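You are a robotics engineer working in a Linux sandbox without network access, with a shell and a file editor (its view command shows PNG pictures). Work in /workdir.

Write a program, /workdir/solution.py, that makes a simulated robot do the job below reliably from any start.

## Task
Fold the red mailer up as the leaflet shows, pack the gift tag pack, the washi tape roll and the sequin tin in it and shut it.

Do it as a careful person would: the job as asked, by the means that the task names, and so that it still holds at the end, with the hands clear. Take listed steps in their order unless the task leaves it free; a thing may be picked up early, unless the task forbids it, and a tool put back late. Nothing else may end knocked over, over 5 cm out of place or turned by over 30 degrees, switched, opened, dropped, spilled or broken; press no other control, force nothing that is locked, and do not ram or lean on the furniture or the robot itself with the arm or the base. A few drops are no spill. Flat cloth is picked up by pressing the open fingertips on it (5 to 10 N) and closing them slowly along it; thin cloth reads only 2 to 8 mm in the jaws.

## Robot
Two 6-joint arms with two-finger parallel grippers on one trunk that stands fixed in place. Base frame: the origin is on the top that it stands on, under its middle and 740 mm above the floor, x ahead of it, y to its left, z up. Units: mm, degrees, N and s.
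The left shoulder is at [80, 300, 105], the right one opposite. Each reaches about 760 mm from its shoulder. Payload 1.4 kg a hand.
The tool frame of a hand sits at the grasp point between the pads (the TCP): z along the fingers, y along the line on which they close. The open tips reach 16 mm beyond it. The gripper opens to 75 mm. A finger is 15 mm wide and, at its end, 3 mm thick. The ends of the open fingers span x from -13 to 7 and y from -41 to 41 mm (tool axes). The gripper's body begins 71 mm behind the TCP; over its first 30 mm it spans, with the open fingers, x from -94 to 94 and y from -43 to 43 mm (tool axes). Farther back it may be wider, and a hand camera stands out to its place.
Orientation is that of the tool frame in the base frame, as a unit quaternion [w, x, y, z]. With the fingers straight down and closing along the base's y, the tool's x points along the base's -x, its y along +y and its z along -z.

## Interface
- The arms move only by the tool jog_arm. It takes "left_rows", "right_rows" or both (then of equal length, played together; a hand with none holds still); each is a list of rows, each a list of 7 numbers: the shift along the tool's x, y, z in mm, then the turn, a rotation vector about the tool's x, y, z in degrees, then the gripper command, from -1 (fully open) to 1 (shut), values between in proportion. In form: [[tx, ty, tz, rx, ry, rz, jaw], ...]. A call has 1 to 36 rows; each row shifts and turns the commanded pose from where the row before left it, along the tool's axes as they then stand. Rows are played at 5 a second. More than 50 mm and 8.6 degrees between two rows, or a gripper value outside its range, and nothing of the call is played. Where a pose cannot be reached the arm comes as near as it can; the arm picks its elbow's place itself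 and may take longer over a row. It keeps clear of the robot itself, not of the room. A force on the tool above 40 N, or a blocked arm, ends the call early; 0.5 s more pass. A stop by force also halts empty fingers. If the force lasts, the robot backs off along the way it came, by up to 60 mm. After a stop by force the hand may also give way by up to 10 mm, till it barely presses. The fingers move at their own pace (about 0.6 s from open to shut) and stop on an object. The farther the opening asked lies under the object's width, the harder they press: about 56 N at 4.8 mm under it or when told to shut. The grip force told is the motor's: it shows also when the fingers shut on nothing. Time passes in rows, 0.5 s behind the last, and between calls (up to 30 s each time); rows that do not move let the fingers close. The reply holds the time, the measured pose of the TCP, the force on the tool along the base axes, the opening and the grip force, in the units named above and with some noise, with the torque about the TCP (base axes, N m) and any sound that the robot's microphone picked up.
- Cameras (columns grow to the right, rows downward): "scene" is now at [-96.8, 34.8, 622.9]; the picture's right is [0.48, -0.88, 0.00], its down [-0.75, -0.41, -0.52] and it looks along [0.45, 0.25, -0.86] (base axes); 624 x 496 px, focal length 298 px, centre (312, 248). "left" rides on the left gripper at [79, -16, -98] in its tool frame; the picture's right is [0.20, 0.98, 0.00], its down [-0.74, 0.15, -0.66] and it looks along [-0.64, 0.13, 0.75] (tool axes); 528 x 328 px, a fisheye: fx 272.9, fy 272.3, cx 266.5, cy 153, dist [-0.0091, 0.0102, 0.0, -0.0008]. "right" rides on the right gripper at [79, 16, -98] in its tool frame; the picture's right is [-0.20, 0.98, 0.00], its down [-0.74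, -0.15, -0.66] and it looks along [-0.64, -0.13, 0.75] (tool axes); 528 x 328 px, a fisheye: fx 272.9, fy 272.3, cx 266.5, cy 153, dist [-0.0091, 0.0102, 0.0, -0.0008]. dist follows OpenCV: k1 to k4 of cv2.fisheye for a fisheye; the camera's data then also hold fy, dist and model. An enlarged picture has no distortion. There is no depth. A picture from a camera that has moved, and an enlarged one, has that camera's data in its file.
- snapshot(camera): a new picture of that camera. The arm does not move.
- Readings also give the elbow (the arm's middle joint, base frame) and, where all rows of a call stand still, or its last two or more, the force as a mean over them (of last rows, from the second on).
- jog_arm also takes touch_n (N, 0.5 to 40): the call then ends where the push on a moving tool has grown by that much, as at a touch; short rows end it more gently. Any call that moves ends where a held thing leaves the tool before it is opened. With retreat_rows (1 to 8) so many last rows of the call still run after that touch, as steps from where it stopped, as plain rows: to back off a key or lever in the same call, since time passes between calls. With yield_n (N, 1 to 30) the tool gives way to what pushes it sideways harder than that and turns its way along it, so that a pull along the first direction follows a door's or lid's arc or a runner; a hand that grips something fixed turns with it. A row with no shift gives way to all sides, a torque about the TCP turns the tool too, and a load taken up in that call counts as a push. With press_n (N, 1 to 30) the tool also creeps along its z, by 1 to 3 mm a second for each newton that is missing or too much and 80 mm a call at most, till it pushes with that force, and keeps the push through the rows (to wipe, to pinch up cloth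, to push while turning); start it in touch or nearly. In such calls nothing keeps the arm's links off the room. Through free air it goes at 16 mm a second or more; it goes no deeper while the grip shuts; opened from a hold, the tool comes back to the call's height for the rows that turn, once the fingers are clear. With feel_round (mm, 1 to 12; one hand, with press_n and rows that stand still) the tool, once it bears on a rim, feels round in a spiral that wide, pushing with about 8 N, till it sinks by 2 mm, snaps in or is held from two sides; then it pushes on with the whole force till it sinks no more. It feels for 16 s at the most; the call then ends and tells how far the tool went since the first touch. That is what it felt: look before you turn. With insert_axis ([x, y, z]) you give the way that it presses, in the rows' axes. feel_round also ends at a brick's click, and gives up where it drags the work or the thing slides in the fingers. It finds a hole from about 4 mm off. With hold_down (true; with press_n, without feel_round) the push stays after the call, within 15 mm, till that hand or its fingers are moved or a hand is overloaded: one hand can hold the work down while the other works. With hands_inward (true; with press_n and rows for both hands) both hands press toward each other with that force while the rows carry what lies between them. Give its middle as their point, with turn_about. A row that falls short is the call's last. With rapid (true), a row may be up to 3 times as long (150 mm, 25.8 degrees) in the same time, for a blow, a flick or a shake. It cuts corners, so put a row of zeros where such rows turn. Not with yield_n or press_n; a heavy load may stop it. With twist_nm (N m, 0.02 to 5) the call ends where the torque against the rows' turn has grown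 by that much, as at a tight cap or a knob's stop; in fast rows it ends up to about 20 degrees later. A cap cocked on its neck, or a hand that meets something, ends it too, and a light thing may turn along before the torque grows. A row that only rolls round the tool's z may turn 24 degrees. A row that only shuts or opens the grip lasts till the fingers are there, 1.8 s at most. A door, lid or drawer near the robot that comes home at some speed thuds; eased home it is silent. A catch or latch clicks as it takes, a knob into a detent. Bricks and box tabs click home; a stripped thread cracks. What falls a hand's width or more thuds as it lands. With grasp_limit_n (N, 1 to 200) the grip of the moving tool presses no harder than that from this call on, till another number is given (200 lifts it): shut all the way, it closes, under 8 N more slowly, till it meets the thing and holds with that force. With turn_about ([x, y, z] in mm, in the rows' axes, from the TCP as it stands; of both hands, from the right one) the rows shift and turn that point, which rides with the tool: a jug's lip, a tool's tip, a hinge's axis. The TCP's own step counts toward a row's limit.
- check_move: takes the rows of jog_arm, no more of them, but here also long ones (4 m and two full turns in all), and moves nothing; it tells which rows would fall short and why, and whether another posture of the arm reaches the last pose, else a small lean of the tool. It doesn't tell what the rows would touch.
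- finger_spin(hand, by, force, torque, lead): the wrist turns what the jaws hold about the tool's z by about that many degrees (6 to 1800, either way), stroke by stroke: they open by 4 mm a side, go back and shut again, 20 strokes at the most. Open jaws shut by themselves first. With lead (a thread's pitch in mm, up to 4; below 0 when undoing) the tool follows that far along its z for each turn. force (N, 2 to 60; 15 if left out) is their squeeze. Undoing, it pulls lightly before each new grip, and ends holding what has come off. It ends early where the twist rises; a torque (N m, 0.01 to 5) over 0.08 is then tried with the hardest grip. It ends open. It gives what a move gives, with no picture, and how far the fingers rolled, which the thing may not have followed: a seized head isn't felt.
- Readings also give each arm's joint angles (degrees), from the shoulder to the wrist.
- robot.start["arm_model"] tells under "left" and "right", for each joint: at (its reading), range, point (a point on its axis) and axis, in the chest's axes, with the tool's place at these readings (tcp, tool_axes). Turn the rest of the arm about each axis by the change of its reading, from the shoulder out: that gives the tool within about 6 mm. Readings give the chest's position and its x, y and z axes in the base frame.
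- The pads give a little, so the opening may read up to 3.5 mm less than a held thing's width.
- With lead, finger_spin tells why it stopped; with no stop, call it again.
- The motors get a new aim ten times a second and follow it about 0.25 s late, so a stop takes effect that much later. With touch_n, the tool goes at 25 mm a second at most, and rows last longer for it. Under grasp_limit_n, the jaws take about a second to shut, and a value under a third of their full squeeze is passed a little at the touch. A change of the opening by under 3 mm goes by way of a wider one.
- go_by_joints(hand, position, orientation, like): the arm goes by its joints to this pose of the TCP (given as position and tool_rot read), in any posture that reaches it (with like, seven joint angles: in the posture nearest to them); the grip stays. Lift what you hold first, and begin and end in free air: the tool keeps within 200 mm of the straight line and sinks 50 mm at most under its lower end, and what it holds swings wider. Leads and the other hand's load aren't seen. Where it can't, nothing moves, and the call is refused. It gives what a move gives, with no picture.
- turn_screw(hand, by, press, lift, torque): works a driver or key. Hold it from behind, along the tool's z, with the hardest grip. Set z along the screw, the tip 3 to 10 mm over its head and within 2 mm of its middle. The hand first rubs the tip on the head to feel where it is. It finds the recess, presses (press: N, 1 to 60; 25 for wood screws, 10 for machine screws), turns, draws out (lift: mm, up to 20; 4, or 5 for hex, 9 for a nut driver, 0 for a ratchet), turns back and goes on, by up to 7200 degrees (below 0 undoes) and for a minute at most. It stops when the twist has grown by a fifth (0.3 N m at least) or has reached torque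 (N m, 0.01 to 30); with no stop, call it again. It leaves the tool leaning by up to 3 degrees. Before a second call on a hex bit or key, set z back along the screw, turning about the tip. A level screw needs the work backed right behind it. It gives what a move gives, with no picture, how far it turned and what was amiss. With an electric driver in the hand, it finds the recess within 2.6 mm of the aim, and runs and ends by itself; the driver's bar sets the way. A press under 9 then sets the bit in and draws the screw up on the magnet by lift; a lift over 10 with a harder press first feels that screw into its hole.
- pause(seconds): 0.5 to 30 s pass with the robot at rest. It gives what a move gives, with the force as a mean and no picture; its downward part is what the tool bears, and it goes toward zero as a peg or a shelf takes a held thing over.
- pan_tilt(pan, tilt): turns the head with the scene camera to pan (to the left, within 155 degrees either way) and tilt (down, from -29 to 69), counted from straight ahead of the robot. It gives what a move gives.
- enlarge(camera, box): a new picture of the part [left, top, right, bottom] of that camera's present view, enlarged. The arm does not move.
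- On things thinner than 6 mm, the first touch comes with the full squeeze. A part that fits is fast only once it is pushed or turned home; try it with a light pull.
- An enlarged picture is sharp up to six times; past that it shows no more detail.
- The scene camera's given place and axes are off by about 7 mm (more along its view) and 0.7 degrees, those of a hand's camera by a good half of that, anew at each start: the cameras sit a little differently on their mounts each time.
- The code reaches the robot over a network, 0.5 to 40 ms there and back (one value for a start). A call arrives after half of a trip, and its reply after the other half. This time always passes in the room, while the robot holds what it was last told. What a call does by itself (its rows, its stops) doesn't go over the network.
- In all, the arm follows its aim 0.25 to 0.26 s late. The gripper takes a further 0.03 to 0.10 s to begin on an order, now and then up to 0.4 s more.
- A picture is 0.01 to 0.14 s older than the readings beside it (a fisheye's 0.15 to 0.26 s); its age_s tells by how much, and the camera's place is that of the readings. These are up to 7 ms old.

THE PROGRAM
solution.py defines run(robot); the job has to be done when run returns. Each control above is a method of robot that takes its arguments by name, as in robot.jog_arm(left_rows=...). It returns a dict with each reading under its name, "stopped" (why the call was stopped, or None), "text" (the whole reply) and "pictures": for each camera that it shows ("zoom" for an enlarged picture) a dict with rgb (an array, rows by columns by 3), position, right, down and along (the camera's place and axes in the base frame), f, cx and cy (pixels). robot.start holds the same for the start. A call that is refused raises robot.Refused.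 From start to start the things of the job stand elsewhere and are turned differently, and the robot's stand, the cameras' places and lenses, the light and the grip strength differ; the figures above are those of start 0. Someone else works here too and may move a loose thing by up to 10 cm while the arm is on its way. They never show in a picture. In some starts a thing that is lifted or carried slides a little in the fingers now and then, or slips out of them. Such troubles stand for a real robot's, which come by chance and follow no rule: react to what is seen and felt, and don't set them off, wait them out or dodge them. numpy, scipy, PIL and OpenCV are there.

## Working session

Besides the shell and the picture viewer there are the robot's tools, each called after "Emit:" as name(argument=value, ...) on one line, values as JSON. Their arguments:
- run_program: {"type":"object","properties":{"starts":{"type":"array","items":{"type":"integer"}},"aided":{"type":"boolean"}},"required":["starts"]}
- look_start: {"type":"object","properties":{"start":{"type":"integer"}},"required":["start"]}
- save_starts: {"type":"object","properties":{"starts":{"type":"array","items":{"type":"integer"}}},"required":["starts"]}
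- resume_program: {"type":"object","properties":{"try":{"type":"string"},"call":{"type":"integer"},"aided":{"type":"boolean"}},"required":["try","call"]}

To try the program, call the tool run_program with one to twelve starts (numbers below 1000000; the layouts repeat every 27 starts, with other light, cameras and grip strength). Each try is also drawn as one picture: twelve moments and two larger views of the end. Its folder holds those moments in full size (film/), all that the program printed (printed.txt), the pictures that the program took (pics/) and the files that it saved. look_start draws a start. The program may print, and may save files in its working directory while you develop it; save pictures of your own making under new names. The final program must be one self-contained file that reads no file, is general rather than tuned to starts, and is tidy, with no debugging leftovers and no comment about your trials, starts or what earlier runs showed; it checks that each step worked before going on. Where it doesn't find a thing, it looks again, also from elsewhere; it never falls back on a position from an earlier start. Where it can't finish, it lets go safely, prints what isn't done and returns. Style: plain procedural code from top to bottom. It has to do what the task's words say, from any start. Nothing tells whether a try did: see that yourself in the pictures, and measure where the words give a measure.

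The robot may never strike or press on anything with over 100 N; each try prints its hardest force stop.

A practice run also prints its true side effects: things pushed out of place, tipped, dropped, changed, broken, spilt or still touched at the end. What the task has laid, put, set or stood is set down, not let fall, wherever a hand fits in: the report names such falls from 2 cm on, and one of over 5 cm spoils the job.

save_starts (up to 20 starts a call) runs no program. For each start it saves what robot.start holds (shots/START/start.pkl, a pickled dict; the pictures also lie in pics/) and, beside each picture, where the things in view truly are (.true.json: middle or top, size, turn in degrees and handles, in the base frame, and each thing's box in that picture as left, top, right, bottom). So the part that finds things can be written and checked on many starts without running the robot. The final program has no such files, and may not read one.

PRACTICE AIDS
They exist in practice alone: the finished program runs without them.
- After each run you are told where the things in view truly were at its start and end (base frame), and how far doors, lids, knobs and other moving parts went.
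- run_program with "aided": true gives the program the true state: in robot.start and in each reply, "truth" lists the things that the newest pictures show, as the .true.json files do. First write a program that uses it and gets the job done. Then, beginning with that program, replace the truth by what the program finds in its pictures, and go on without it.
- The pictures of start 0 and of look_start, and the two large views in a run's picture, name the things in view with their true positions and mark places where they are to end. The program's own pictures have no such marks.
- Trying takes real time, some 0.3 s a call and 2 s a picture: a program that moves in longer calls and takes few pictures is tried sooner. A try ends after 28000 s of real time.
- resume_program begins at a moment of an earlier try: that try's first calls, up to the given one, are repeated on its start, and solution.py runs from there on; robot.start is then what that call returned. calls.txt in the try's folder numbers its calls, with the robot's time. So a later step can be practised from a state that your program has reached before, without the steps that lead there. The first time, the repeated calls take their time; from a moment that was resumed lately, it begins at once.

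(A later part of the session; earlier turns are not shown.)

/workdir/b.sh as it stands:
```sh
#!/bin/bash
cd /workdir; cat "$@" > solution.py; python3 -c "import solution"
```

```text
truly, at the start (base frame, mm): red mailer middle [240.0, 153.0, 2.0], turned 60.0 degrees; gift tag pack middle [138.0, 610.0, 14.0], turned -33.0 degrees; red mailer inside top [236.0, 155.0, 3.0], turned 60.0 degrees; washi tape roll middle [85.0, 537.0, 14.0], turned -36.0 degrees; sequin tin middle [32.0, 464.0, 14.0], turned -36.0 degrees; red mailer right inner wall middle [341.0, 329.0, 2.0], turned to 0.0 degrees (shut 90.0, open 0.0); red mailer right wall top middle [323.0, 298.0, 2.0], turned to 0.0 degrees (shut 90.0, open 0.0); red mailer right front ear middle [381.0, 213.0, 2.0], turned to -0.0 degrees (shut 90.0, open 0.0); red mailer right outer wall middle [305.0, 267.0, 2.0], turned to 0.0 degrees (shut 90.0, open 0.0); red mailer right back ear middle [220.0, 306.0, 2.0], turned to 0.0 degrees (shut 90.0, open 0.0); red mailer front wall middle [321.0, 107.0, 2.0], turned to 0.0 degrees (shut 90.0, open 0.0); red mailer back wall middle [158.0, 200.0, 2.0], turned to -0.0 degrees (shut 90.0, open 0.0); red mailer right lid wing middle [133.0, 343.0, 2.0], turned to 0.0 degrees (shut 90.0, open 0.0); red mailer lid middle [78.0, 246.0, 2.0], turned to -0.0 degrees (shut 90.0, open 0.0); red mailer left front ear middle [259.0, 1.0, 2.0], turned to -0.0 degrees (shut 90.0, open 0.0); red mailer left outer wall middle [174.0, 40.0, 2.0], turned to 0.0 degrees (shut 90.0, open 0.0)
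truly, at the end (base frame, mm): red mailer middle [272.0, -10.0, 2.0], turned -111.0 degrees; red mailer inside top [276.0, -12.0, 3.0], turned -111.0 degrees; red mailer right wall top middle [238.0, -99.0, 67.0], turned to 84.1 degrees (shut 90.0, open 0.0); red mailer right outer wall middle [237.0, -102.0, 34.0], turned to 89.6 degrees (shut 90.0, open 0.0); red mailer right inner wall middle [239.0, -96.0, 35.0], turned to 95.2 degrees (shut 90.0, open 0.0); red mailer left wall top middle [307.0, 78.0, 67.0], turned to 83.1 degrees (shut 90.0, open 0.0); red mailer right lid wing middle [242.0, -91.0, 40.0], turned to 92.8 degrees (shut 90.0, open 0.0); red mailer left outer wall middle [308.0, 82.0, 34.0], turned to 89.6 degrees (shut 90.0, open 0.0); red mailer left inner wall middle [305.0, 75.0, 35.0], turned to 96.2 degrees (shut 90.0, open 0.0); red mailer left lid wing middle [303.0, 69.0, 40.0], turned to 94.3 degrees (shut 90.0, open 0.0); red mailer right front ear middle [205.0, -86.0, 34.0], turned to 89.5 degrees (shut 90.0, open 0.0); red mailer back wall middle [329.0, -32.0, 34.0], turned to 91.2 degrees (shut 90.0, open 0.0); red mailer lid middle [272.0, -10.0, 64.0], turned to 90.9 degrees (shut 90.0, open 0.0); red mailer front wall middle [214.0, 12.0, 34.0], turned to 87.5 degrees (shut 90.0, open 0.0); red mailer tuck flap middle [217.0, 11.0, 33.0], turned to 88.6 degrees (shut 90.0, open 0.0); small kit board middle [84.0, 541.0, 3.0], turned -36.0 degrees
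truly, parts that move: red mailer right inner wall turns from 90 (shut) to 0 (open) degrees: 0 at the start, -0.1 to 110.1 on the way, 95.2 at the end; red mailer right wall top turns from 90 (shut) to 0 (open) degrees: 0 at the start, -0.1 to 98.6 on the way, 84.1 at the end; red mailer right front ear turns from 90 (shut) to 0 (open) degrees: -0 at the start, -0 to 166.1 on the way, 89.5 at the end; red mailer right outer wall turns from 90 (shut) to 0 (open) degrees: 0 at the start, -0.5 to 90.6 on the way, 89.6 at the end; red mailer right back ear turns from 90 (shut) to 0 (open) degrees: 0 at the start, -27.9 to 146.6 on the way, 89.6 at the end; red mailer front wall turns from 90 (shut) to 0 (open) degrees: 0 at the start, 0 to 90.2 on the way, 87.5 at the end; red mailer back wall turns from 90 (shut) to 0 (open) degrees: -0 at the start, -0.2 to 146.8 on the way, 91.2 at the end; red mailer right lid wing turns from 90 (shut) to 0 (open) degrees: 0 at the start, -0.5 to 159.9 on the way, 92.8 at the end
The mailer is folded, packed and shut.

start 91: the program ran to its end; ended at 922 s after 514 calls; force stops 0; side effects: none; picture: runs/088_start91/film.png
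truly, at the start (base frame, mm): red mailer middle [248.0, 168.0, 2.0], turned 57.0 degrees; gift tag pack middle [176.0, 598.0, 14.0], turned 60.0 degrees; red mailer inside top [245.0, 170.0, 3.0], turned 57.0 degrees; washi tape roll middle [252.0, 550.0, 14.0], turned 57.0 degrees; sequin tin middle [328.0, 501.0, 14.0], turned 57.0 degrees; red mailer right inner wall middle [358.0, 338.0, 2.0], turned to 0.0 degrees (shut 90.0, open 0.0); red mailer right wall top middle [338.0, 309.0, 2.0], turned to 0.0 degrees (shut 90.0, open 0.0); red mailer right front ear middle [393.0, 221.0, 2.0], turned to -0.0 degrees (shut 90.0, open 0.0); red mailer right outer wall middle [319.0, 278.0, 2.0], turned to 0.0 degrees (shut 90.0, open 0.0); red mailer right back ear middle [236.0, 321.0, 2.0], turned to 0.0 degrees (shut 90.0, open 0.0); red mailer front wall middle [327.0, 118.0, 2.0], turned to 0.0 degrees (shut 90.0, open 0.0); red mailer back wall middle [169.0, 219.0, 2.0], turned to -0.0 degrees (shut 90.0, open 0.0); small kit board middle [252.0, 550.0, 3.0], turned 57.0 degrees; red mailer lid middle [91.0, 269.0, 2.0], turned to -0.0 degrees (shut 90.0, open 0.0); red mailer left front ear middle [260.0, 15.0, 2.0], turned to -0.0 degrees (shut 90.0, open 0.0); red mailer left outer wall middle [178.0, 58.0, 2.0], turned to 0.0 degrees (shut 90.0, open 0.0)
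truly, at the end (base frame, mm): red mailer middle [271.0, -12.0, 2.0], turned -113.0 degrees; red mailer inside top [274.0, -13.0, 3.0], turned -113.0 degrees; red mailer right wall top middle [234.0, -100.0, 67.0], turned to 89.5 degrees (shut 90.0, open 0.0); red mailer left front ear middle [273.0, 90.0, 35.0], turned to 89.5 degrees (shut 90.0, open 0.0); red mailer right outer wall middle [233.0, -103.0, 34.0], turned to 89.6 degrees (shut 90.0, open 0.0); red mailer left wall top middle [307.0, 76.0, 67.0], turned to 83.8 degrees (shut 90.0, open 0.0); red mailer right inner wall middle [236.0, -96.0, 35.0], turned to 89.8 degrees (shut 90.0, open 0.0); red mailer right lid wing middle [238.0, -91.0, 40.0], turned to 93.1 degrees (shut 90.0, open 0.0); red mailer left outer wall middle [309.0, 79.0, 34.0], turned to 89.6 degrees (shut 90.0, open 0.0); red mailer left inner wall middle [306.0, 73.0, 35.0], turned to 95.6 degrees (shut 90.0, open 0.0); red mailer left lid wing middle [304.0, 67.0, 40.0], turned to 94.3 degrees (shut 90.0, open 0.0); red mailer right front ear middle [200.0, -85.0, 35.0], turned to 89.5 degrees (shut 90.0, open 0.0); red mailer back wall middle [327.0, -35.0, 34.0], turned to 91.2 degrees (shut 90.0, open 0.0); small kit board middle [255.0, 555.0, 3.0], turned 57.0 degrees; red mailer lid middle [271.0, -12.0, 64.0], turned to 91.0 degrees (shut 90.0, open 0.0); red mailer front wall middle [211.0, 13.0, 34.0], turned to 84.5 degrees (shut 90.0, open 0.0)
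truly, parts that move: red mailer right inner wall turns from 90 (shut) to 0 (open) degrees: 0 at the start, 0 to 111.3 on the way, 89.8 at the end; red mailer right wall top turns from 90 (shut) to 0 (open) degrees: 0 at the start, 0 to 98.8 on the way, 89.5 at the end; red mailer right front ear turns from 90 (shut) to 0 (open) degrees: -0 at the start, -0 to 166.7 on the way, 89.5 at the end; red mailer right outer wall turns from 90 (shut) to 0 (open) degrees: 0 at the start, 0 to 90.6 on the way, 89.6 at the end; red mailer right back ear turns from 90 (shut) to 0 (open) degrees: 0 at the start, -26.8 to 149.5 on the way, 89.6 at the end; red mailer front wall turns from 90 (shut) to 0 (open) degrees: 0 at the start, 0 to 90.5 on the way, 84.5 at the end; red mailer back wall turns from 90 (shut) to 0 (open) degrees: -0 at the start, -0.1 to 146.1 on the way, 91.2 at the end; red mailer lid turns from 90 (shut) to 0 (open) degrees: -0 at the start, -14 to 91.1 on the way, 91 at the end
The mailer is folded, packed and shut.

start 92: the program ran to its end; ended at 976 s after 535 calls; force stops 0; side effects: none; picture: runs/088_start92/film.png
truly, at the start (base frame, mm): red mailer middle [241.0, 203.0, 2.0], turned 123.0 degrees; gift tag pack middle [106.0, 645.0, 14.0], turned -24.0 degrees; red mailer inside top [238.0, 201.0, 3.0], turned 123.0 degrees; washi tape roll middle [65.0, 565.0, 14.0], turned -27.0 degrees; sequin tin middle [24.0, 485.0, 14.0], turned -27.0 degrees; red mailer front wall middle [320.0, 254.0, 2.0], turned to 0.0 degrees (shut 90.0, open 0.0); red mailer left front ear middle [386.0, 150.0, 2.0], turned to -0.0 degrees (shut 90.0, open 0.0); red mailer right front ear middle [253.0, 356.0, 2.0], turned to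 -0.0 degrees (shut 90.0, open 0.0); red mailer left outer wall middle [312.0, 93.0, 2.0], turned to 0.0 degrees (shut 90.0, open 0.0); red mailer right outer wall middle [171.0, 313.0, 2.0], turned to 0.0 degrees (shut 90.0, open 0.0); red mailer left wall top middle [332.0, 63.0, 2.0], turned to 0.0 degrees (shut 90.0, open 0.0); red mailer left inner wall middle [351.0, 33.0, 2.0], turned to 0.0 degrees (shut 90.0, open 0.0); red mailer back wall middle [162.0, 152.0, 2.0], turned to -0.0 degrees (shut 90.0, open 0.0); red mailer left back ear middle [230.0, 50.0, 2.0], turned to 0.0 degrees (shut 90.0, open 0.0); red mailer right back ear middle [97.0, 256.0, 2.0], turned to 0.0 degrees (shut 90.0, open 0.0); red mailer lid middle [85.0, 102.0, 2.0], turned to -0.0 degrees (shut 90.0, open 0.0)
truly, at the end (base frame, mm): red mailer middle [293.0, -12.0, 2.0], turned -112.0 degrees; red mailer inside top [296.0, -14.0, 3.0], turned -112.0 degrees; red mailer right wall top middle [256.0, -100.0, 67.0], turned to 82.2 degrees (shut 90.0, open 0.0); red mailer right outer wall middle [255.0, -103.0, 34.0], turned to 89.6 degrees (shut 90.0, open 0.0); red mailer right inner wall middle [258.0, -96.0, 35.0], turned to 97.1 degrees (shut 90.0, open 0.0); red mailer right lid wing middle [260.0, -92.0, 40.0], turned to 92.6 degrees (shut 90.0, open 0.0); red mailer left front ear middle [294.0, 90.0, 36.0], turned to 89.8 degrees (shut 90.0, open 0.0); red mailer left wall top middle [329.0, 76.0, 67.0], turned to 82.9 degrees (shut 90.0, open 0.0); red mailer left outer wall middle [330.0, 79.0, 34.0], turned to 89.6 degrees (shut 90.0, open 0.0); red mailer right front ear middle [222.0, -86.0, 36.0], turned to 89.6 degrees (shut 90.0, open 0.0); red mailer left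 inner wall middle [328.0, 72.0, 35.0], turned to 96.4 degrees (shut 90.0, open 0.0); red mailer left lid wing middle [326.0, 67.0, 40.0], turned to 93.5 degrees (shut 90.0, open 0.0); red mailer back wall middle [349.0, -35.0, 34.0], turned to 91.2 degrees (shut 90.0, open 0.0); red mailer lid middle [293.0, -12.0, 64.0], turned to 91.0 degrees (shut 90.0, open 0.0); red mailer front wall middle [233.0, 13.0, 34.0], turned to 83.9 degrees (shut 90.0, open 0.0); red mailer tuck flap middle [238.0, 11.0, 33.0], turned to 88.5 degrees (shut 90.0, open 0.0)
truly, parts that move: red mailer front wall turns from 90 (shut) to 0 (open) degrees: 0 at the start, 0 to 90.2 on the way, 83.9 at the end; red mailer left front ear turns from 90 (shut) to 0 (open) degrees: -0 at the start, -0 to 166.1 on the way, 89.8 at the end; red mailer right front ear turns from 90 (shut) to 0 (open) degrees: -0 at the start, -0 to 167.7 on the way, 89.6 at the end; red mailer left outer wall turns from 90 (shut) to 0 (open) degrees: 0 at the start, -0.1 to 90.5 on the way, 89.6 at the end; red mailer right outer wall turns from 90 (shut) to 0 (open) degrees: 0 at the start, 0 to 90.6 on the way, 89.6 at the end; red mailer left wall top turns from 90 (shut) to 0 (open) degrees: 0 at the start, 0 to 98.6 on the way, 82.9 at the end; red mailer left inner wall turns from 90 (shut) to 0 (open) degrees: 0 at the start, 0 to 109.5 on the way, 96.4 at the end; red mailer back wall turns from 90 (shut) to 0 (open) degrees: -0 at the start, -0.1 to 144.5 on the way, 91.2 at the end
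The mailer is folded, packed and shut.

start 93: the program ran to its end; ended at 3 s after 2 calls; force stops 0; side effects: none; picture: runs/088_start93/film.png
truly, at the start (base frame, mm): red mailer middle [140.0, -163.0, 2.0], turned -30.0 degrees; gift tag pack middle [418.0, -184.0, 14.0], turned 35.0 degrees; red mailer inside top [142.0, -160.0, 3.0], turned -30.0 degrees; washi tape roll middle [465.0, -260.0, 14.0], turned 32.0 degrees; sequin tin middle [513.0, -337.0, 14.0], turned 32.0 degrees; small kit board middle [465.0, -260.0, 3.0], turned 32.0 degrees; red mailer right inner wall middle [316.0, -264.0, 2.0], turned to 0.0 degrees (shut 90.0, open 0.0); red mailer right wall top middle [285.0, -246.0, 2.0], turned to 0.0 degrees (shut 90.0, open 0.0); red mailer right outer wall middle [254.0, -228.0, 2.0], turned to 0.0 degrees (shut 90.0, open 0.0); red mailer right back ear middle [293.0, -144.0, 2.0], turned to 0.0 degrees (shut 90.0, open 0.0); red mailer right front ear middle [201.0, -305.0, 2.0], turned to -0.0 degrees (shut 90.0, open 0.0); mailer leaflet middle [490.0, 124.0, 133.0], turned -48.0 degrees; red mailer right lid wing middle [330.0, -56.0, 2.0], turned to 0.0 degrees (shut 90.0, open 0.0); red mailer tuck flap middle [277.0, 76.0, 2.0], turned to -0.0 degrees (shut 90.0, open 0.0); red mailer back wall middle [187.0, -82.0, 2.0], turned to -0.0 degrees (shut 90.0, open 0.0); red mailer front wall middle [94.0, -245.0, 2.0], turned to 0.0 degrees (shut 90.0, open 0.0)
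truly, at the end (base frame, mm): red mailer middle [140.0, -163.0, 2.0], turned -30.0 degrees; gift tag pack middle [418.0, -184.0, 14.0], turned 35.0 degrees; red mailer inside top [142.0, -160.0, 3.0], turned -30.0 degrees; washi tape roll middle [465.0, -260.0, 14.0], turned 32.0 degrees; sequin tin middle [513.0, -337.0, 14.0], turned 32.0 degrees; small kit board middle [465.0, -260.0, 3.0], turned 32.0 degrees; red mailer right inner wall middle [316.0, -264.0, 2.0], turned to 0.0 degrees (shut 90.0, open 0.0); red mailer right wall top middle [285.0, -246.0, 2.0], turned to 0.0 degrees (shut 90.0, open 0.0); red mailer right outer wall middle [254.0, -228.0, 2.0], turned to 0.0 degrees (shut 90.0, open 0.0); red mailer right back ear middle [293.0, -144.0, 2.0], turned to 0.0 degrees (shut 90.0, open 0.0); red mailer right front ear middle [201.0, -305.0, 2.0], turned to -0.0 degrees (shut 90.0, open 0.0); mailer leaflet middle [490.0, 124.0, 133.0], turned -48.0 degrees; red mailer right lid wing middle [330.0, -56.0, 2.0], turned to 0.0 degrees (shut 90.0, open 0.0); red mailer tuck flap middle [277.0, 76.0, 2.0], turned to -0.0 degrees (shut 90.0, open 0.0); red mailer back wall middle [187.0, -82.0, 2.0], turned to -0.0 degrees (shut 90.0, open 0.0); red mailer front wall middle [94.0, -245.0, 2.0], turned to 0.0 degrees (shut 90.0, open 0.0)
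truly, parts that move: red mailer right inner wall turns from 90 (shut) to 0 (open) degrees: 0 at the start, 0 to 0 on the way, 0 at the end; red mailer right wall top turns from 90 (shut) to 0 (open) degrees: 0 at the start, 0 to 0 on the way, 0 at the end; red mailer right outer wall turns from 90 (shut) to 0 (open) degrees: 0 at the start, 0 to 0 on the way, 0 at the end; red mailer right back ear turns from 90 (shut) to 0 (open) degrees: 0 at the start, 0 to 0 on the way, 0 at the end; red mailer right front ear turns from 90 (shut) to 0 (open) degrees: -0 at the start, -0 to -0 on the way, -0 at the end; red mailer right lid wing turns from 90 (shut) to 0 (open) degrees: 0 at the start, 0 to 0 on the way, 0 at the end; red mailer tuck flap turns from 90 (shut) to 0 (open) degrees: -0 at the start, -0 to -0 on the way, -0 at the end; red mailer back wall turns from 90 (shut) to 0 (open) degrees: -0 at the start, -0 to -0 on the way, -0 at the end
The leaflet or the board leaves no room to fold. Not done: find the mailer, raise the front wall, raise the back wall, turn the ears in, lock the side walls, pack the three things, fold the lid wings, fold the tuck flap, shut the lid
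```

```bash
cd /workdir; ls; ls runs | tail -20; wc -l final.py my/*.py; cat r.sh
```

```text
b.sh
final.py
final_v1.py
my
my_bak1
my_bak2
my_bak3
my_bak4
my_bak5
my_bak6
my_bak7
my_bak8
my_bak9
pics
r.sh
runs
shots
solution.py
start0
087_start74
087_start75
087_start76
087_start77
087_start78
087_start79
087_start88
087_start89
088_start80
088_start81
088_start82
088_start83
088_start84
088_start85
088_start86
088_start87
088_start90
088_start91
088_start92
088_start93
  2358 final.py
     9 my/an.py
    26 my/c1.py
    69 my/cal.py
    48 my/cal2.py
     9 my/cal3.py
    53 my/cal4.py
    35 my/cal5.py
    34 my/cm.py
    76 my/dbg.py
    89 my/dry.py
    12 my/e10.py
     8 my/e11.py
    15 my/e12.py
    10 my/e13.py
     5 my/e14.py
     6 my/e15.py
     6 my/e16.py
     4 my/e17.py
     4 my/e18.py
    15 my/e19.py
    28 my/e20.py
    26 my/e21.py
    13 my/e22.py
     8 my/e23.py
    16 my/e24.py
    10 my/e25.py
    12 my/e26.py
    22 my/e27.py
    16 my/e7.py
    21 my/e8.py
    15 my/e9.py
    71 my/fe.py
    15 my/fl.py
    95 my/geo.py
    14 my/it1.py
    22 my/it2.py
    12 my/it3.py
    24 my/kin.py
     8 my/lg.py
   400 my/lib.py
    13 my/lk.py
   133 my/main1.py
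   545 my/main2.py
    16 my/mo.py
    20 my/mont.py
    12 my/mv.py
     9 my/ob.py
   767 my/ops.py
    22 my/packsearch.py
    29 my/pr1.py
    27 my/pr2.py
    19 my/pr3.py
    26 my/probe.py
    66 my/rec.py
    23 my/rect.py
     9 my/sd.py
    12 my/state.py
    13 my/stiff.py
     9 my/sub.py
     7 my/sum.py
    41 my/t.py
   152 my/tidy.py
     9 my/tk.py
    38 my/tk1.py
    15 my/top.py
    14 my/tv.py
     7 my/undef.py
    20 my/v1.py
    51 my/views.py
   392 my/vis.py
  6255 total
#!/bin/bash
# r.sh "stages" [run call [nodry]]: build the pipeline with these stages, optionally from a saved state, and dry-run it
cd /workdir; if [ -n "$2" ]; then python3 my/state.py $2 $3 > /tmp/state.py; else echo > /tmp/state.py; fi
if [ "$1" = all ]; then echo > /tmp/stages.py; else echo "STAGES = '$1'" > /tmp/stages.py; fi
./b.sh my/lib.py my/vis.py my/dbg.py /tmp/state.py my/ops.py my/main2.py /tmp/stages.py; [ -n "$2" ] && [ -z "$4" ] && python3 my/dry.py; python3 my/undef.py
```

```bash
cd /workdir; sed -n 1,420p final.py
```

```text
"""Fold a red mailer from its flat blank, pack three things in it and shut it.

The flat blank serves as the target on which arms and cameras are calibrated. From then on a model of its
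panels is fitted to a picture after every step, which tells whether the step worked and where the next one
has to act. Card springs back, so each crease is bent past its final angle and held there for a moment.
Units: mm, degrees, N and s. A pose is a pair of a position P and a matrix of axes R, in the base frame.
"""
import re
from contextlib import suppress
from itertools import product, takewhile

import cv2
import numpy as np
from scipy.ndimage import map_coordinates
from scipy.optimize import least_squares
from scipy.spatial.distance import cdist
from scipy.spatial.transform import Rotation as Rot


# ---- The robot -------------------------------------------------------------------------------------------------------

UP = np.array([0., 0., 1.])

# Where each arm stands, and the sign of y on its side.
BASE = {'left': np.array([60., 300., 0.]), 'right': np.array([60., -300., 0.])}
SIDE = {'left': 1, 'right': -1}
OTHER = {'left': 'right', 'right': 'left'}

# Per joint: range (degrees), stiffness (N mm per radian), and sag under the hand's weight (degrees per mm of lever).
LIMITS = np.array([[-148, 148], [-88, 118], [2, 175], [-88, 88], [-88, 88], [-118, 118]], float)
STIFF = np.array([80., 80, 60, 10, 12, 10]) * 1000
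SAG = np.array([0, 0.45 / 400, 0.4 / 400, 0.35 / 100, 0.8 / 100, 0])

# An arm's errors, as expected before calibration: six joint offsets, shift, tilt and scale of the arm, then shift and
# turn of its camera.
USUAL_ERROR = np.array([0, 0, 0, 0, 0, 0, 0, 0, 0, 0, -0.7, -0.6, 0, 0, 0, 0, 0, 0])
ERROR_SPREAD = np.array([1, 1, 1, 2, 2, 2.5, 4, 4, 2, 0.3, 0.3, 0.4, 4, 4, 4, 0.4, 0.4, 0.4])

# In the tool frame: the closed fingertips, the front corners of the open ones, and points on the hull of the hand.
TIP = np.array([-1., 0, 15.])
FINGER_ENDS = np.array([[5, -39, 15.5], [5, 39, 15.5]])
GRIPPER = [(x, k * y, z) for k in (-1, 0, 1)
           for x, y, z in [(0, 6, 14), (-37, 10, -15), (-95, 25, -57), (-95, 45, -72), (-95, 45, -100), (-45, 48, -75),
                           (5, 48, -75), (-66, 22, -195), (-22, 22, -195)]]
HULL = {hand: np.array(GRIPPER + [(x, -m * y, -98) for x in (62, 96) for y in (0, 32)]) for hand, m in SIDE.items()}

# What the program knows: the last reply, commanded poses, calibration, the mailer's state, holds and things seen.
S = {}


class Setback(Exception):
    """A step went wrong in a way that can be tried again."""


class Unfinished(Exception):
    """A step failed as often as it may be tried."""


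# ---- Geometry --------------------------------------------------------------------------------------------------------

def unit(v):
    """The vector scaled to length one."""
    v = np.asarray(v, float)
    return v / np.sqrt(v @ v)


def rotation(degrees):
    """The matrix of a rotation vector given in degrees."""
    return cv2.Rodrigues(np.radians(np.asarray(degrees, float)))[0]


def turn(axis, deg):
    """The matrix of a turn about an axis."""
    return rotation(unit(axis) * deg)


def cross(a, b):
    """The cross product of two single vectors."""
    return np.array([a[1] * b[2] - a[2] * b[1], a[2] * b[0] - a[0] * b[2], a[0] * b[1] - a[1] * b[0]])


def frame(z, x):
    """The axes with this z, and x as near to the given one as can be."""
    z = unit(z)
    x = unit(np.asarray(x, float) - z * np.dot(x, z))
    return np.column_stack([x, cross(z, x), z])


def lean(d, deg):
    """The direction that leans from straight down towards d."""
    return -UP * np.cos(np.radians(deg)) + unit(d) * np.sin(np.radians(deg))


def pointing(way, azimuth, tilt, roll):
    """Tool axes that lean along a level direction turned by azimuth, and are rolled about the fingers."""
    d = turn(UP, azimuth) @ way
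    return frame(lean(d, tilt), turn(lean(d, tilt), roll) @ -d)


def blend(R0, R1, t):
    """The rotation at fraction t of the way from R0 to R1."""
    return R0 @ Rot.from_rotvec(t * Rot.from_matrix(R0.T @ R1).as_rotvec()).as_matrix()


def between(a, b, t):
    """The pose at fraction t of the way from a to b."""
    return a[0] + t * (b[0] - a[0]), blend(a[1], b[1], t)


def dense(start, poses, step, ang=7.0):
    """The path through the poses, cut into steps of at most so many mm and degrees."""
    out = []
    for a, b in zip([start, *poses], poses):
        turned = np.degrees(Rot.from_matrix(a[1].T @ b[1]).magnitude())
        n = int(max(1, np.ceil(max(np.linalg.norm(b[0] - a[0]) / step, turned / ang) - 1e-6)))
        out += [between(a, b, k / n) for k in range(1, n + 1)]
    return out


# ---- Arm model -------------------------------------------------------------------------------------------------------

def ik(hand, P, R):
    """The joint angles for a tool pose, and the degrees left to the nearest limit (negative when out of reach)."""
    W = P - 166.3 * R[:, 2] - 44 * R[:, 0] - BASE[hand]
    az = np.arctan2(W[1], W[0])
    r = np.array([np.cos(az), np.sin(az), 0])
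    n = cross(UP, r)
    side = np.arcsin(np.clip(R[:, 2] @ n, -1, 1))
    pitch = np.arctan2(R[:, 2] @ r, R[2, 2]) % (2 * np.pi)
    u, v = W @ r - 20 - 74 * np.sin(pitch), W[2] - 105 - 74 * np.cos(pitch)
    c = (u * u + v * v - 264 ** 2 - 252.2 ** 2) / (2 * 264 * 252.2)
    e = np.arccos(np.clip(c, -1, 1))
    sh = np.arctan2(u, v) - np.arctan2(252.2 * np.sin(e), 264 + 252.2 * np.cos(e))
    el = e + np.radians(13.76)
    x0 = r * np.cos(pitch) - UP * np.sin(pitch)
    roll = np.arctan2(cross(x0, R[:, 0]) @ R[:, 2], x0 @ R[:, 0])
    q = np.degrees([az, sh, el, pitch - sh - el, side, roll])
    slack = min((q - LIMITS[:, 0]).min(), (LIMITS[:, 1] - q).min(), np.degrees(e) - 12 if c < 1
                else -12 - 100 * (c - 1))
    return q, slack


def chain(hand, q):
    """The tool's position and axes at these joint angles, and each joint's place and axis."""
    az, sh, el, wr, side, roll = np.radians(q)
    r = np.array([np.cos(az), np.sin(az), 0])
    n = cross(UP, r)
    along = lambda a: r * np.sin(a) + UP * np.cos(a)
    pitch = sh + el + wr
    shoulder = BASE[hand] + 20 * r + 105 * UP
    elbow = shoulder + 264 * along(sh)
    wrist = elbow + 252.2 * along(sh + el - np.radians(13.76))
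    W = wrist + 74 * along(pitch)
    z = along(pitch) * np.cos(side) + n * np.sin(side)
    R = frame(z, turn(z, np.degrees(roll)) @ along(pitch + np.pi / 2))
    return (W + 166.3 * z + 44 * R[:, 0], R, [BASE[hand], shoulder, elbow, wrist, W, W],
            [UP, n, n, n, -along(pitch + np.pi / 2), z])


def fk(hand, q):
    """The tool pose at these joint angles."""
    return chain(hand, q)[:2]


def clearance(hand, P, R):
    """The gap between the hand and its own upper arm or base."""
    base, shoulder, elbow = chain(hand, ik(hand, P, R)[0])[2][:3]
    gaps = []
    for part, radius in [((83, -20 * SIDE[hand], -114), 11), ((-37, 0, -77), 68), ((-10, 0, -10), 40)]:
        for a, b, thickness in [(shoulder, elbow, 50), (base, base + 95 * UP, 66)]:
            p, d = P + R @ part - a, b - a
            gaps.append(np.linalg.norm(p - np.clip(p @ d / (d @ d), 0, 1) * d) - radius - thickness)
    return min(gaps)


def room(hand, P, R):
    """A margin for reach and self-contact together; below zero the pose is to be avoided."""
    return min(ik(hand, P, R)[1], (clearance(hand, P, R) - 15) / 3)


def obstacle_gap(points):
    """How far the nearest of the points stays from the leaflet and the board."""
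    gaps = [100]
    if S.get('leaflet'):
        u, v, z = ((points - S['leaflet'][0]) @ S['leaflet'][1]).T
        gaps.append(np.max([abs(u) - 210, 0.47 * z - 0.88 * v, z - 265], 0).min())
    if S.get('board'):
        centre, B, half = S['board']
        u, v, z = abs((points - centre) @ B).T
        inner = np.maximum(u - half[0], v - half[1])
        gaps.append(np.minimum(np.maximum(inner, 10 * (z - 5)) + 10, np.maximum(inner + 22, 3 * (z - 15))).min())
    return min(gaps)


def leeway(hand, P, R):
    """The margin of room(), also counting the leaflet, the board, the camera pole and the other arm."""
    points = P + HULL[hand] @ R.T
    x, y, z = points.T
    pole, other_arm = np.hypot(x + 0.3 * z, y).min() - 75, np.hypot(x - 60, y + 300 * SIDE[hand]).min() - 62
    return min(room(hand, P, R), (min(obstacle_gap(points), pole, other_arm) - 12) / 3)


def spaced(hand, P, R):
    """The pose, moved outward if the hand would come too near its own arm."""
    out = unit((P - BASE[hand]) * [1, 1, 0])
    for _ in range(12):
        if clearance(hand, P, R) < 30:
            P = P + 8 * out
    return P, R


def torques(hand, q, point, F):
    """The joint torques from a force at a point of the tool."""
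    P, R, joints, axes = chain(hand, q)
    return np.array([axis @ cross(P + R @ point - joint, F) for joint, axis in zip(joints, axes)])


def sagged(hand, q):
    """The joint angles after the hand's weight has bent the arm."""
    return q + SAG * torques(hand, q, np.array([-35, 0, -110]), -UP)


def corrected(hand, q, error):
    """The tool pose at these joint angles, given the arm's errors."""
    P, R = fk(hand, q + error[:6])
    Q = rotation([error[9], error[10], 0])
    return BASE[hand] + error[6:9] + (1 + error[11] / 100) * Q @ (P - BASE[hand]), Q @ R


def true_pose(hand, P, R):
    """Where the tool really is when the motors read this pose."""
    return corrected(hand, sagged(hand, ik(hand, P, R)[0]), S['error'][hand])


def motor_pose(hand, P, R):
    """What the motors must read for the tool to be at this pose."""
    p, Q = P, R
    for _ in range(3):
        got, turned = true_pose(hand, p, Q) if ik(hand, p, Q)[1] > -12 else (P, R)
        p, Q = p + P - got, R @ turned.T @ Q
    q, slack = ik(hand, p, Q)
    return (p, Q) if slack > 0 else fk(hand, np.clip(q, *LIMITS.T))


def pose_at(hand, p, R, F=None, tip=TIP):
    """The pose that puts a fingertip at p; with F, the pose beyond it at which the soft arm pushes with that force."""
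    P = np.asarray(p, float) - R @ tip
    if F is None:
        return P, R
    q = ik(hand, P, R)[0]
    return fk(hand, q + np.degrees(torques(hand, q, tip, F) / STIFF))


def leaning(hand, p, tilt, roll=0):
    """Tool axes for p that lean away from the arm's base."""
    r = unit((np.asarray(p) - BASE[hand]) * [1, 1, 0])
    z = -UP * np.cos(np.radians(tilt)) + r * np.sin(np.radians(tilt))
    return frame(z, turn(z, roll) @ -r)


def tool(hand, p, z, y):
    """Tool axes with the fingers along z and closing along y, whichever way round is easier to reach at p."""
    z = unit(z)
    return max((frame(z, cross(s * np.asarray(y, float), z)) for s in (1, -1)),
               key=lambda R: ik(hand, *pose_at(hand, p, R))[1])


def pad_of(R, facing, gap):
    """The tip of the finger whose pad faces this way when the jaws are open by gap."""
    return TIP - np.sign(R[:, 1] @ facing) * np.array([0, gap / 2, 0])


def home(hand):
    """The resting pose, out of the head camera's view of the work."""
    p = np.array([290., SIDE[hand] * 300, 120])
    return pose_at(hand, p, leaning(hand, p, 15))


def nearest_first(p):
    """Both hands, the one nearer to p first."""
    return sorted(BASE, key=lambda hand: np.linalg.norm(p - BASE[hand]))


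# ---- Readings and moves ----------------------------------------------------------------------------------------------

def note(r):
    """Keep a reply, and count the clicks heard."""
    S['last'] = r
    S['clicks'] = S.get('clicks', 0) + str(r.get('heard')).count('click')
    return r


def wait(seconds):
    """Let time pass."""
    note(S['robot'].pause(seconds=seconds))


def reading(hand):
    """The tool pose as the motors read it."""
    r = S['last']
    w, x, y, z = r[hand + '_tool_rot']
    return np.array(r[hand + '_position'], float), Rot.from_quat([x, y, z, w]).as_matrix()


def measured(hand):
    """The tool pose after calibration."""
    return true_pose(hand, *reading(hand))


def tip_of(hand, tip=TIP):
    """Where a fingertip is."""
    P, R = measured(hand)
    return P + R @ tip


def sync(hand):
    """Take the measured pose as the commanded one."""
    S['cmd'][hand] = measured(hand)


def begin(robot):
    """Set up the state from the start's readings."""
    S.update(robot=robot, last=robot.start, cmd={}, jaw={},
             error=dict(scene=np.zeros(6), left=USUAL_ERROR, right=USUAL_ERROR))
    for hand in BASE:
        sync(hand)
        S['jaw'][hand] = -1


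def jaw_for(gap):
    """The gripper command for an opening."""
    return 1 - gap / 37.5


def pinching(hand):
    """Whether there is card between the shut fingers."""
    return 1 < S['last'][hand + '_width'] < 6


def holding(hand):
    """The opening, if one of the things is in the fingers; a Setback if not."""
    width = S['last'][hand + '_width']
    if not 38 < width < 58:
        raise Setback('nothing in the fingers')
    return width


def play(paths, jaws=None, resumes=5, **opts):
    """Play a path for one or both hands. Goes on after a stop that does no harm; any other is a Setback."""
    S['jaw'].update(jaws or {})
    count = min(36, max(map(len, paths.values())))
    rows, before = {h + '_rows': [] for h in paths}, dict(S['cmd'])
    for h, path in paths.items():
        P0, R0 = motor_pose(h, *S['cmd'][h])
        for k in range(count):
            S['cmd'][h] = path[min(k, len(path) - 1)]
            P, R = motor_pose(h, *S['cmd'][h])
            row = np.r_[R0.T @ (P - P0), Rot.from_matrix(R0.T @ R).as_rotvec(degrees=True)]
            row /= max(1, np.linalg.norm(row[:3]) / 49.5, np.linalg.norm(row[3:]) / 8.55)
            rows[h + '_rows'].append([*row.tolist(), float(S['jaw'][h])])
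            P0, R0 = P0 + R0 @ row[:3], R0 @ rotation(row[3:])
    try:
        r = note(S['robot'].jog_arm(**rows, **opts))
    except S['robot'].Refused as refusal:
        S['cmd'].update(before)
        raise Setback(refusal)
    short = {h: re.search(r'row (\d+).*short by ([\d.]+)', r[key]) for h in paths
             for key in r if key.startswith(h + ' hand out of reach')}
    if r['stopped']:
        row = re.search(r'row (\d+) \((\w+) hand', r['stopped'])
        harmless = row and ('left the tool' in r['stopped'] or row[2] not in paths)
        paths = {h: paths.get(h, [S['cmd'][h]]) for h in BASE}
        for h in BASE:
            sync(h)
        if not (harmless and resumes):
            raise Setback(r['stopped'])
        return play({h: dense(S['cmd'][h], path[int(row[1]) - 1:] or path[-1:], 30) for h, path in paths.items()}, None,
                    resumes - 1, **opts)
    if short:
        count = min(int(row[1]) for row in short.values())
        S['cmd'].update({h: measured(h) if h in short else path[:count][-1] for h, path in paths.items()})
        if not resumes or max(float(row[2]) for row in short.values()) > 30:
            raise Setback('out of reach')
    rest = {h: dense(S['cmd'][h], path[count:], 46, 8.3) for h, path in paths.items() if path[count:]}
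    return play(rest, None, resumes - bool(short), **opts) if rest else r


def move(hand, poses, step=30, jaw=None, **opts):
    """Move one hand through the poses."""
    return play({hand: dense(S['cmd'][hand], poses, step)}, None if jaw is None else {hand: jaw}, **opts)


def both(*stations, step=30, jaw=None, **opts):
    """Move both hands in step through stations, each a function from hand to pose."""
    paths, at = {h: [] for h in BASE}, dict(S['cmd'])
    for station in stations:
        goal = {h: station(h) for h in BASE}
        n = max(len(dense(at[h], [goal[h]], step)) for h in BASE)
        for h in BASE:
            paths[h] += [between(at[h], goal[h], k / n) for k in range(1, n + 1)]
        at = goal
    return play(paths, None if jaw is None else dict.fromkeys(BASE, jaw), **opts)


def shift(hand, d, step=30, **opts):
    """Move a hand by d without turning it."""
    P, R = S['cmd'][hand]
    return move(hand, [(P + np.asarray(d, float), R)], step, **opts)


def back_off(hand, by=70):
    """Draw a hand back along its fingers."""
    P, R = S['cmd'][hand]
    move(hand, [(P - by * R[:, 2], R)])


def grip(hand, jaw, rows=3, **opts):
    """Open or shut the fingers where they are."""
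    return play({hand: [S['cmd'][hand]] * rows}, {hand: jaw}, **opts)
```

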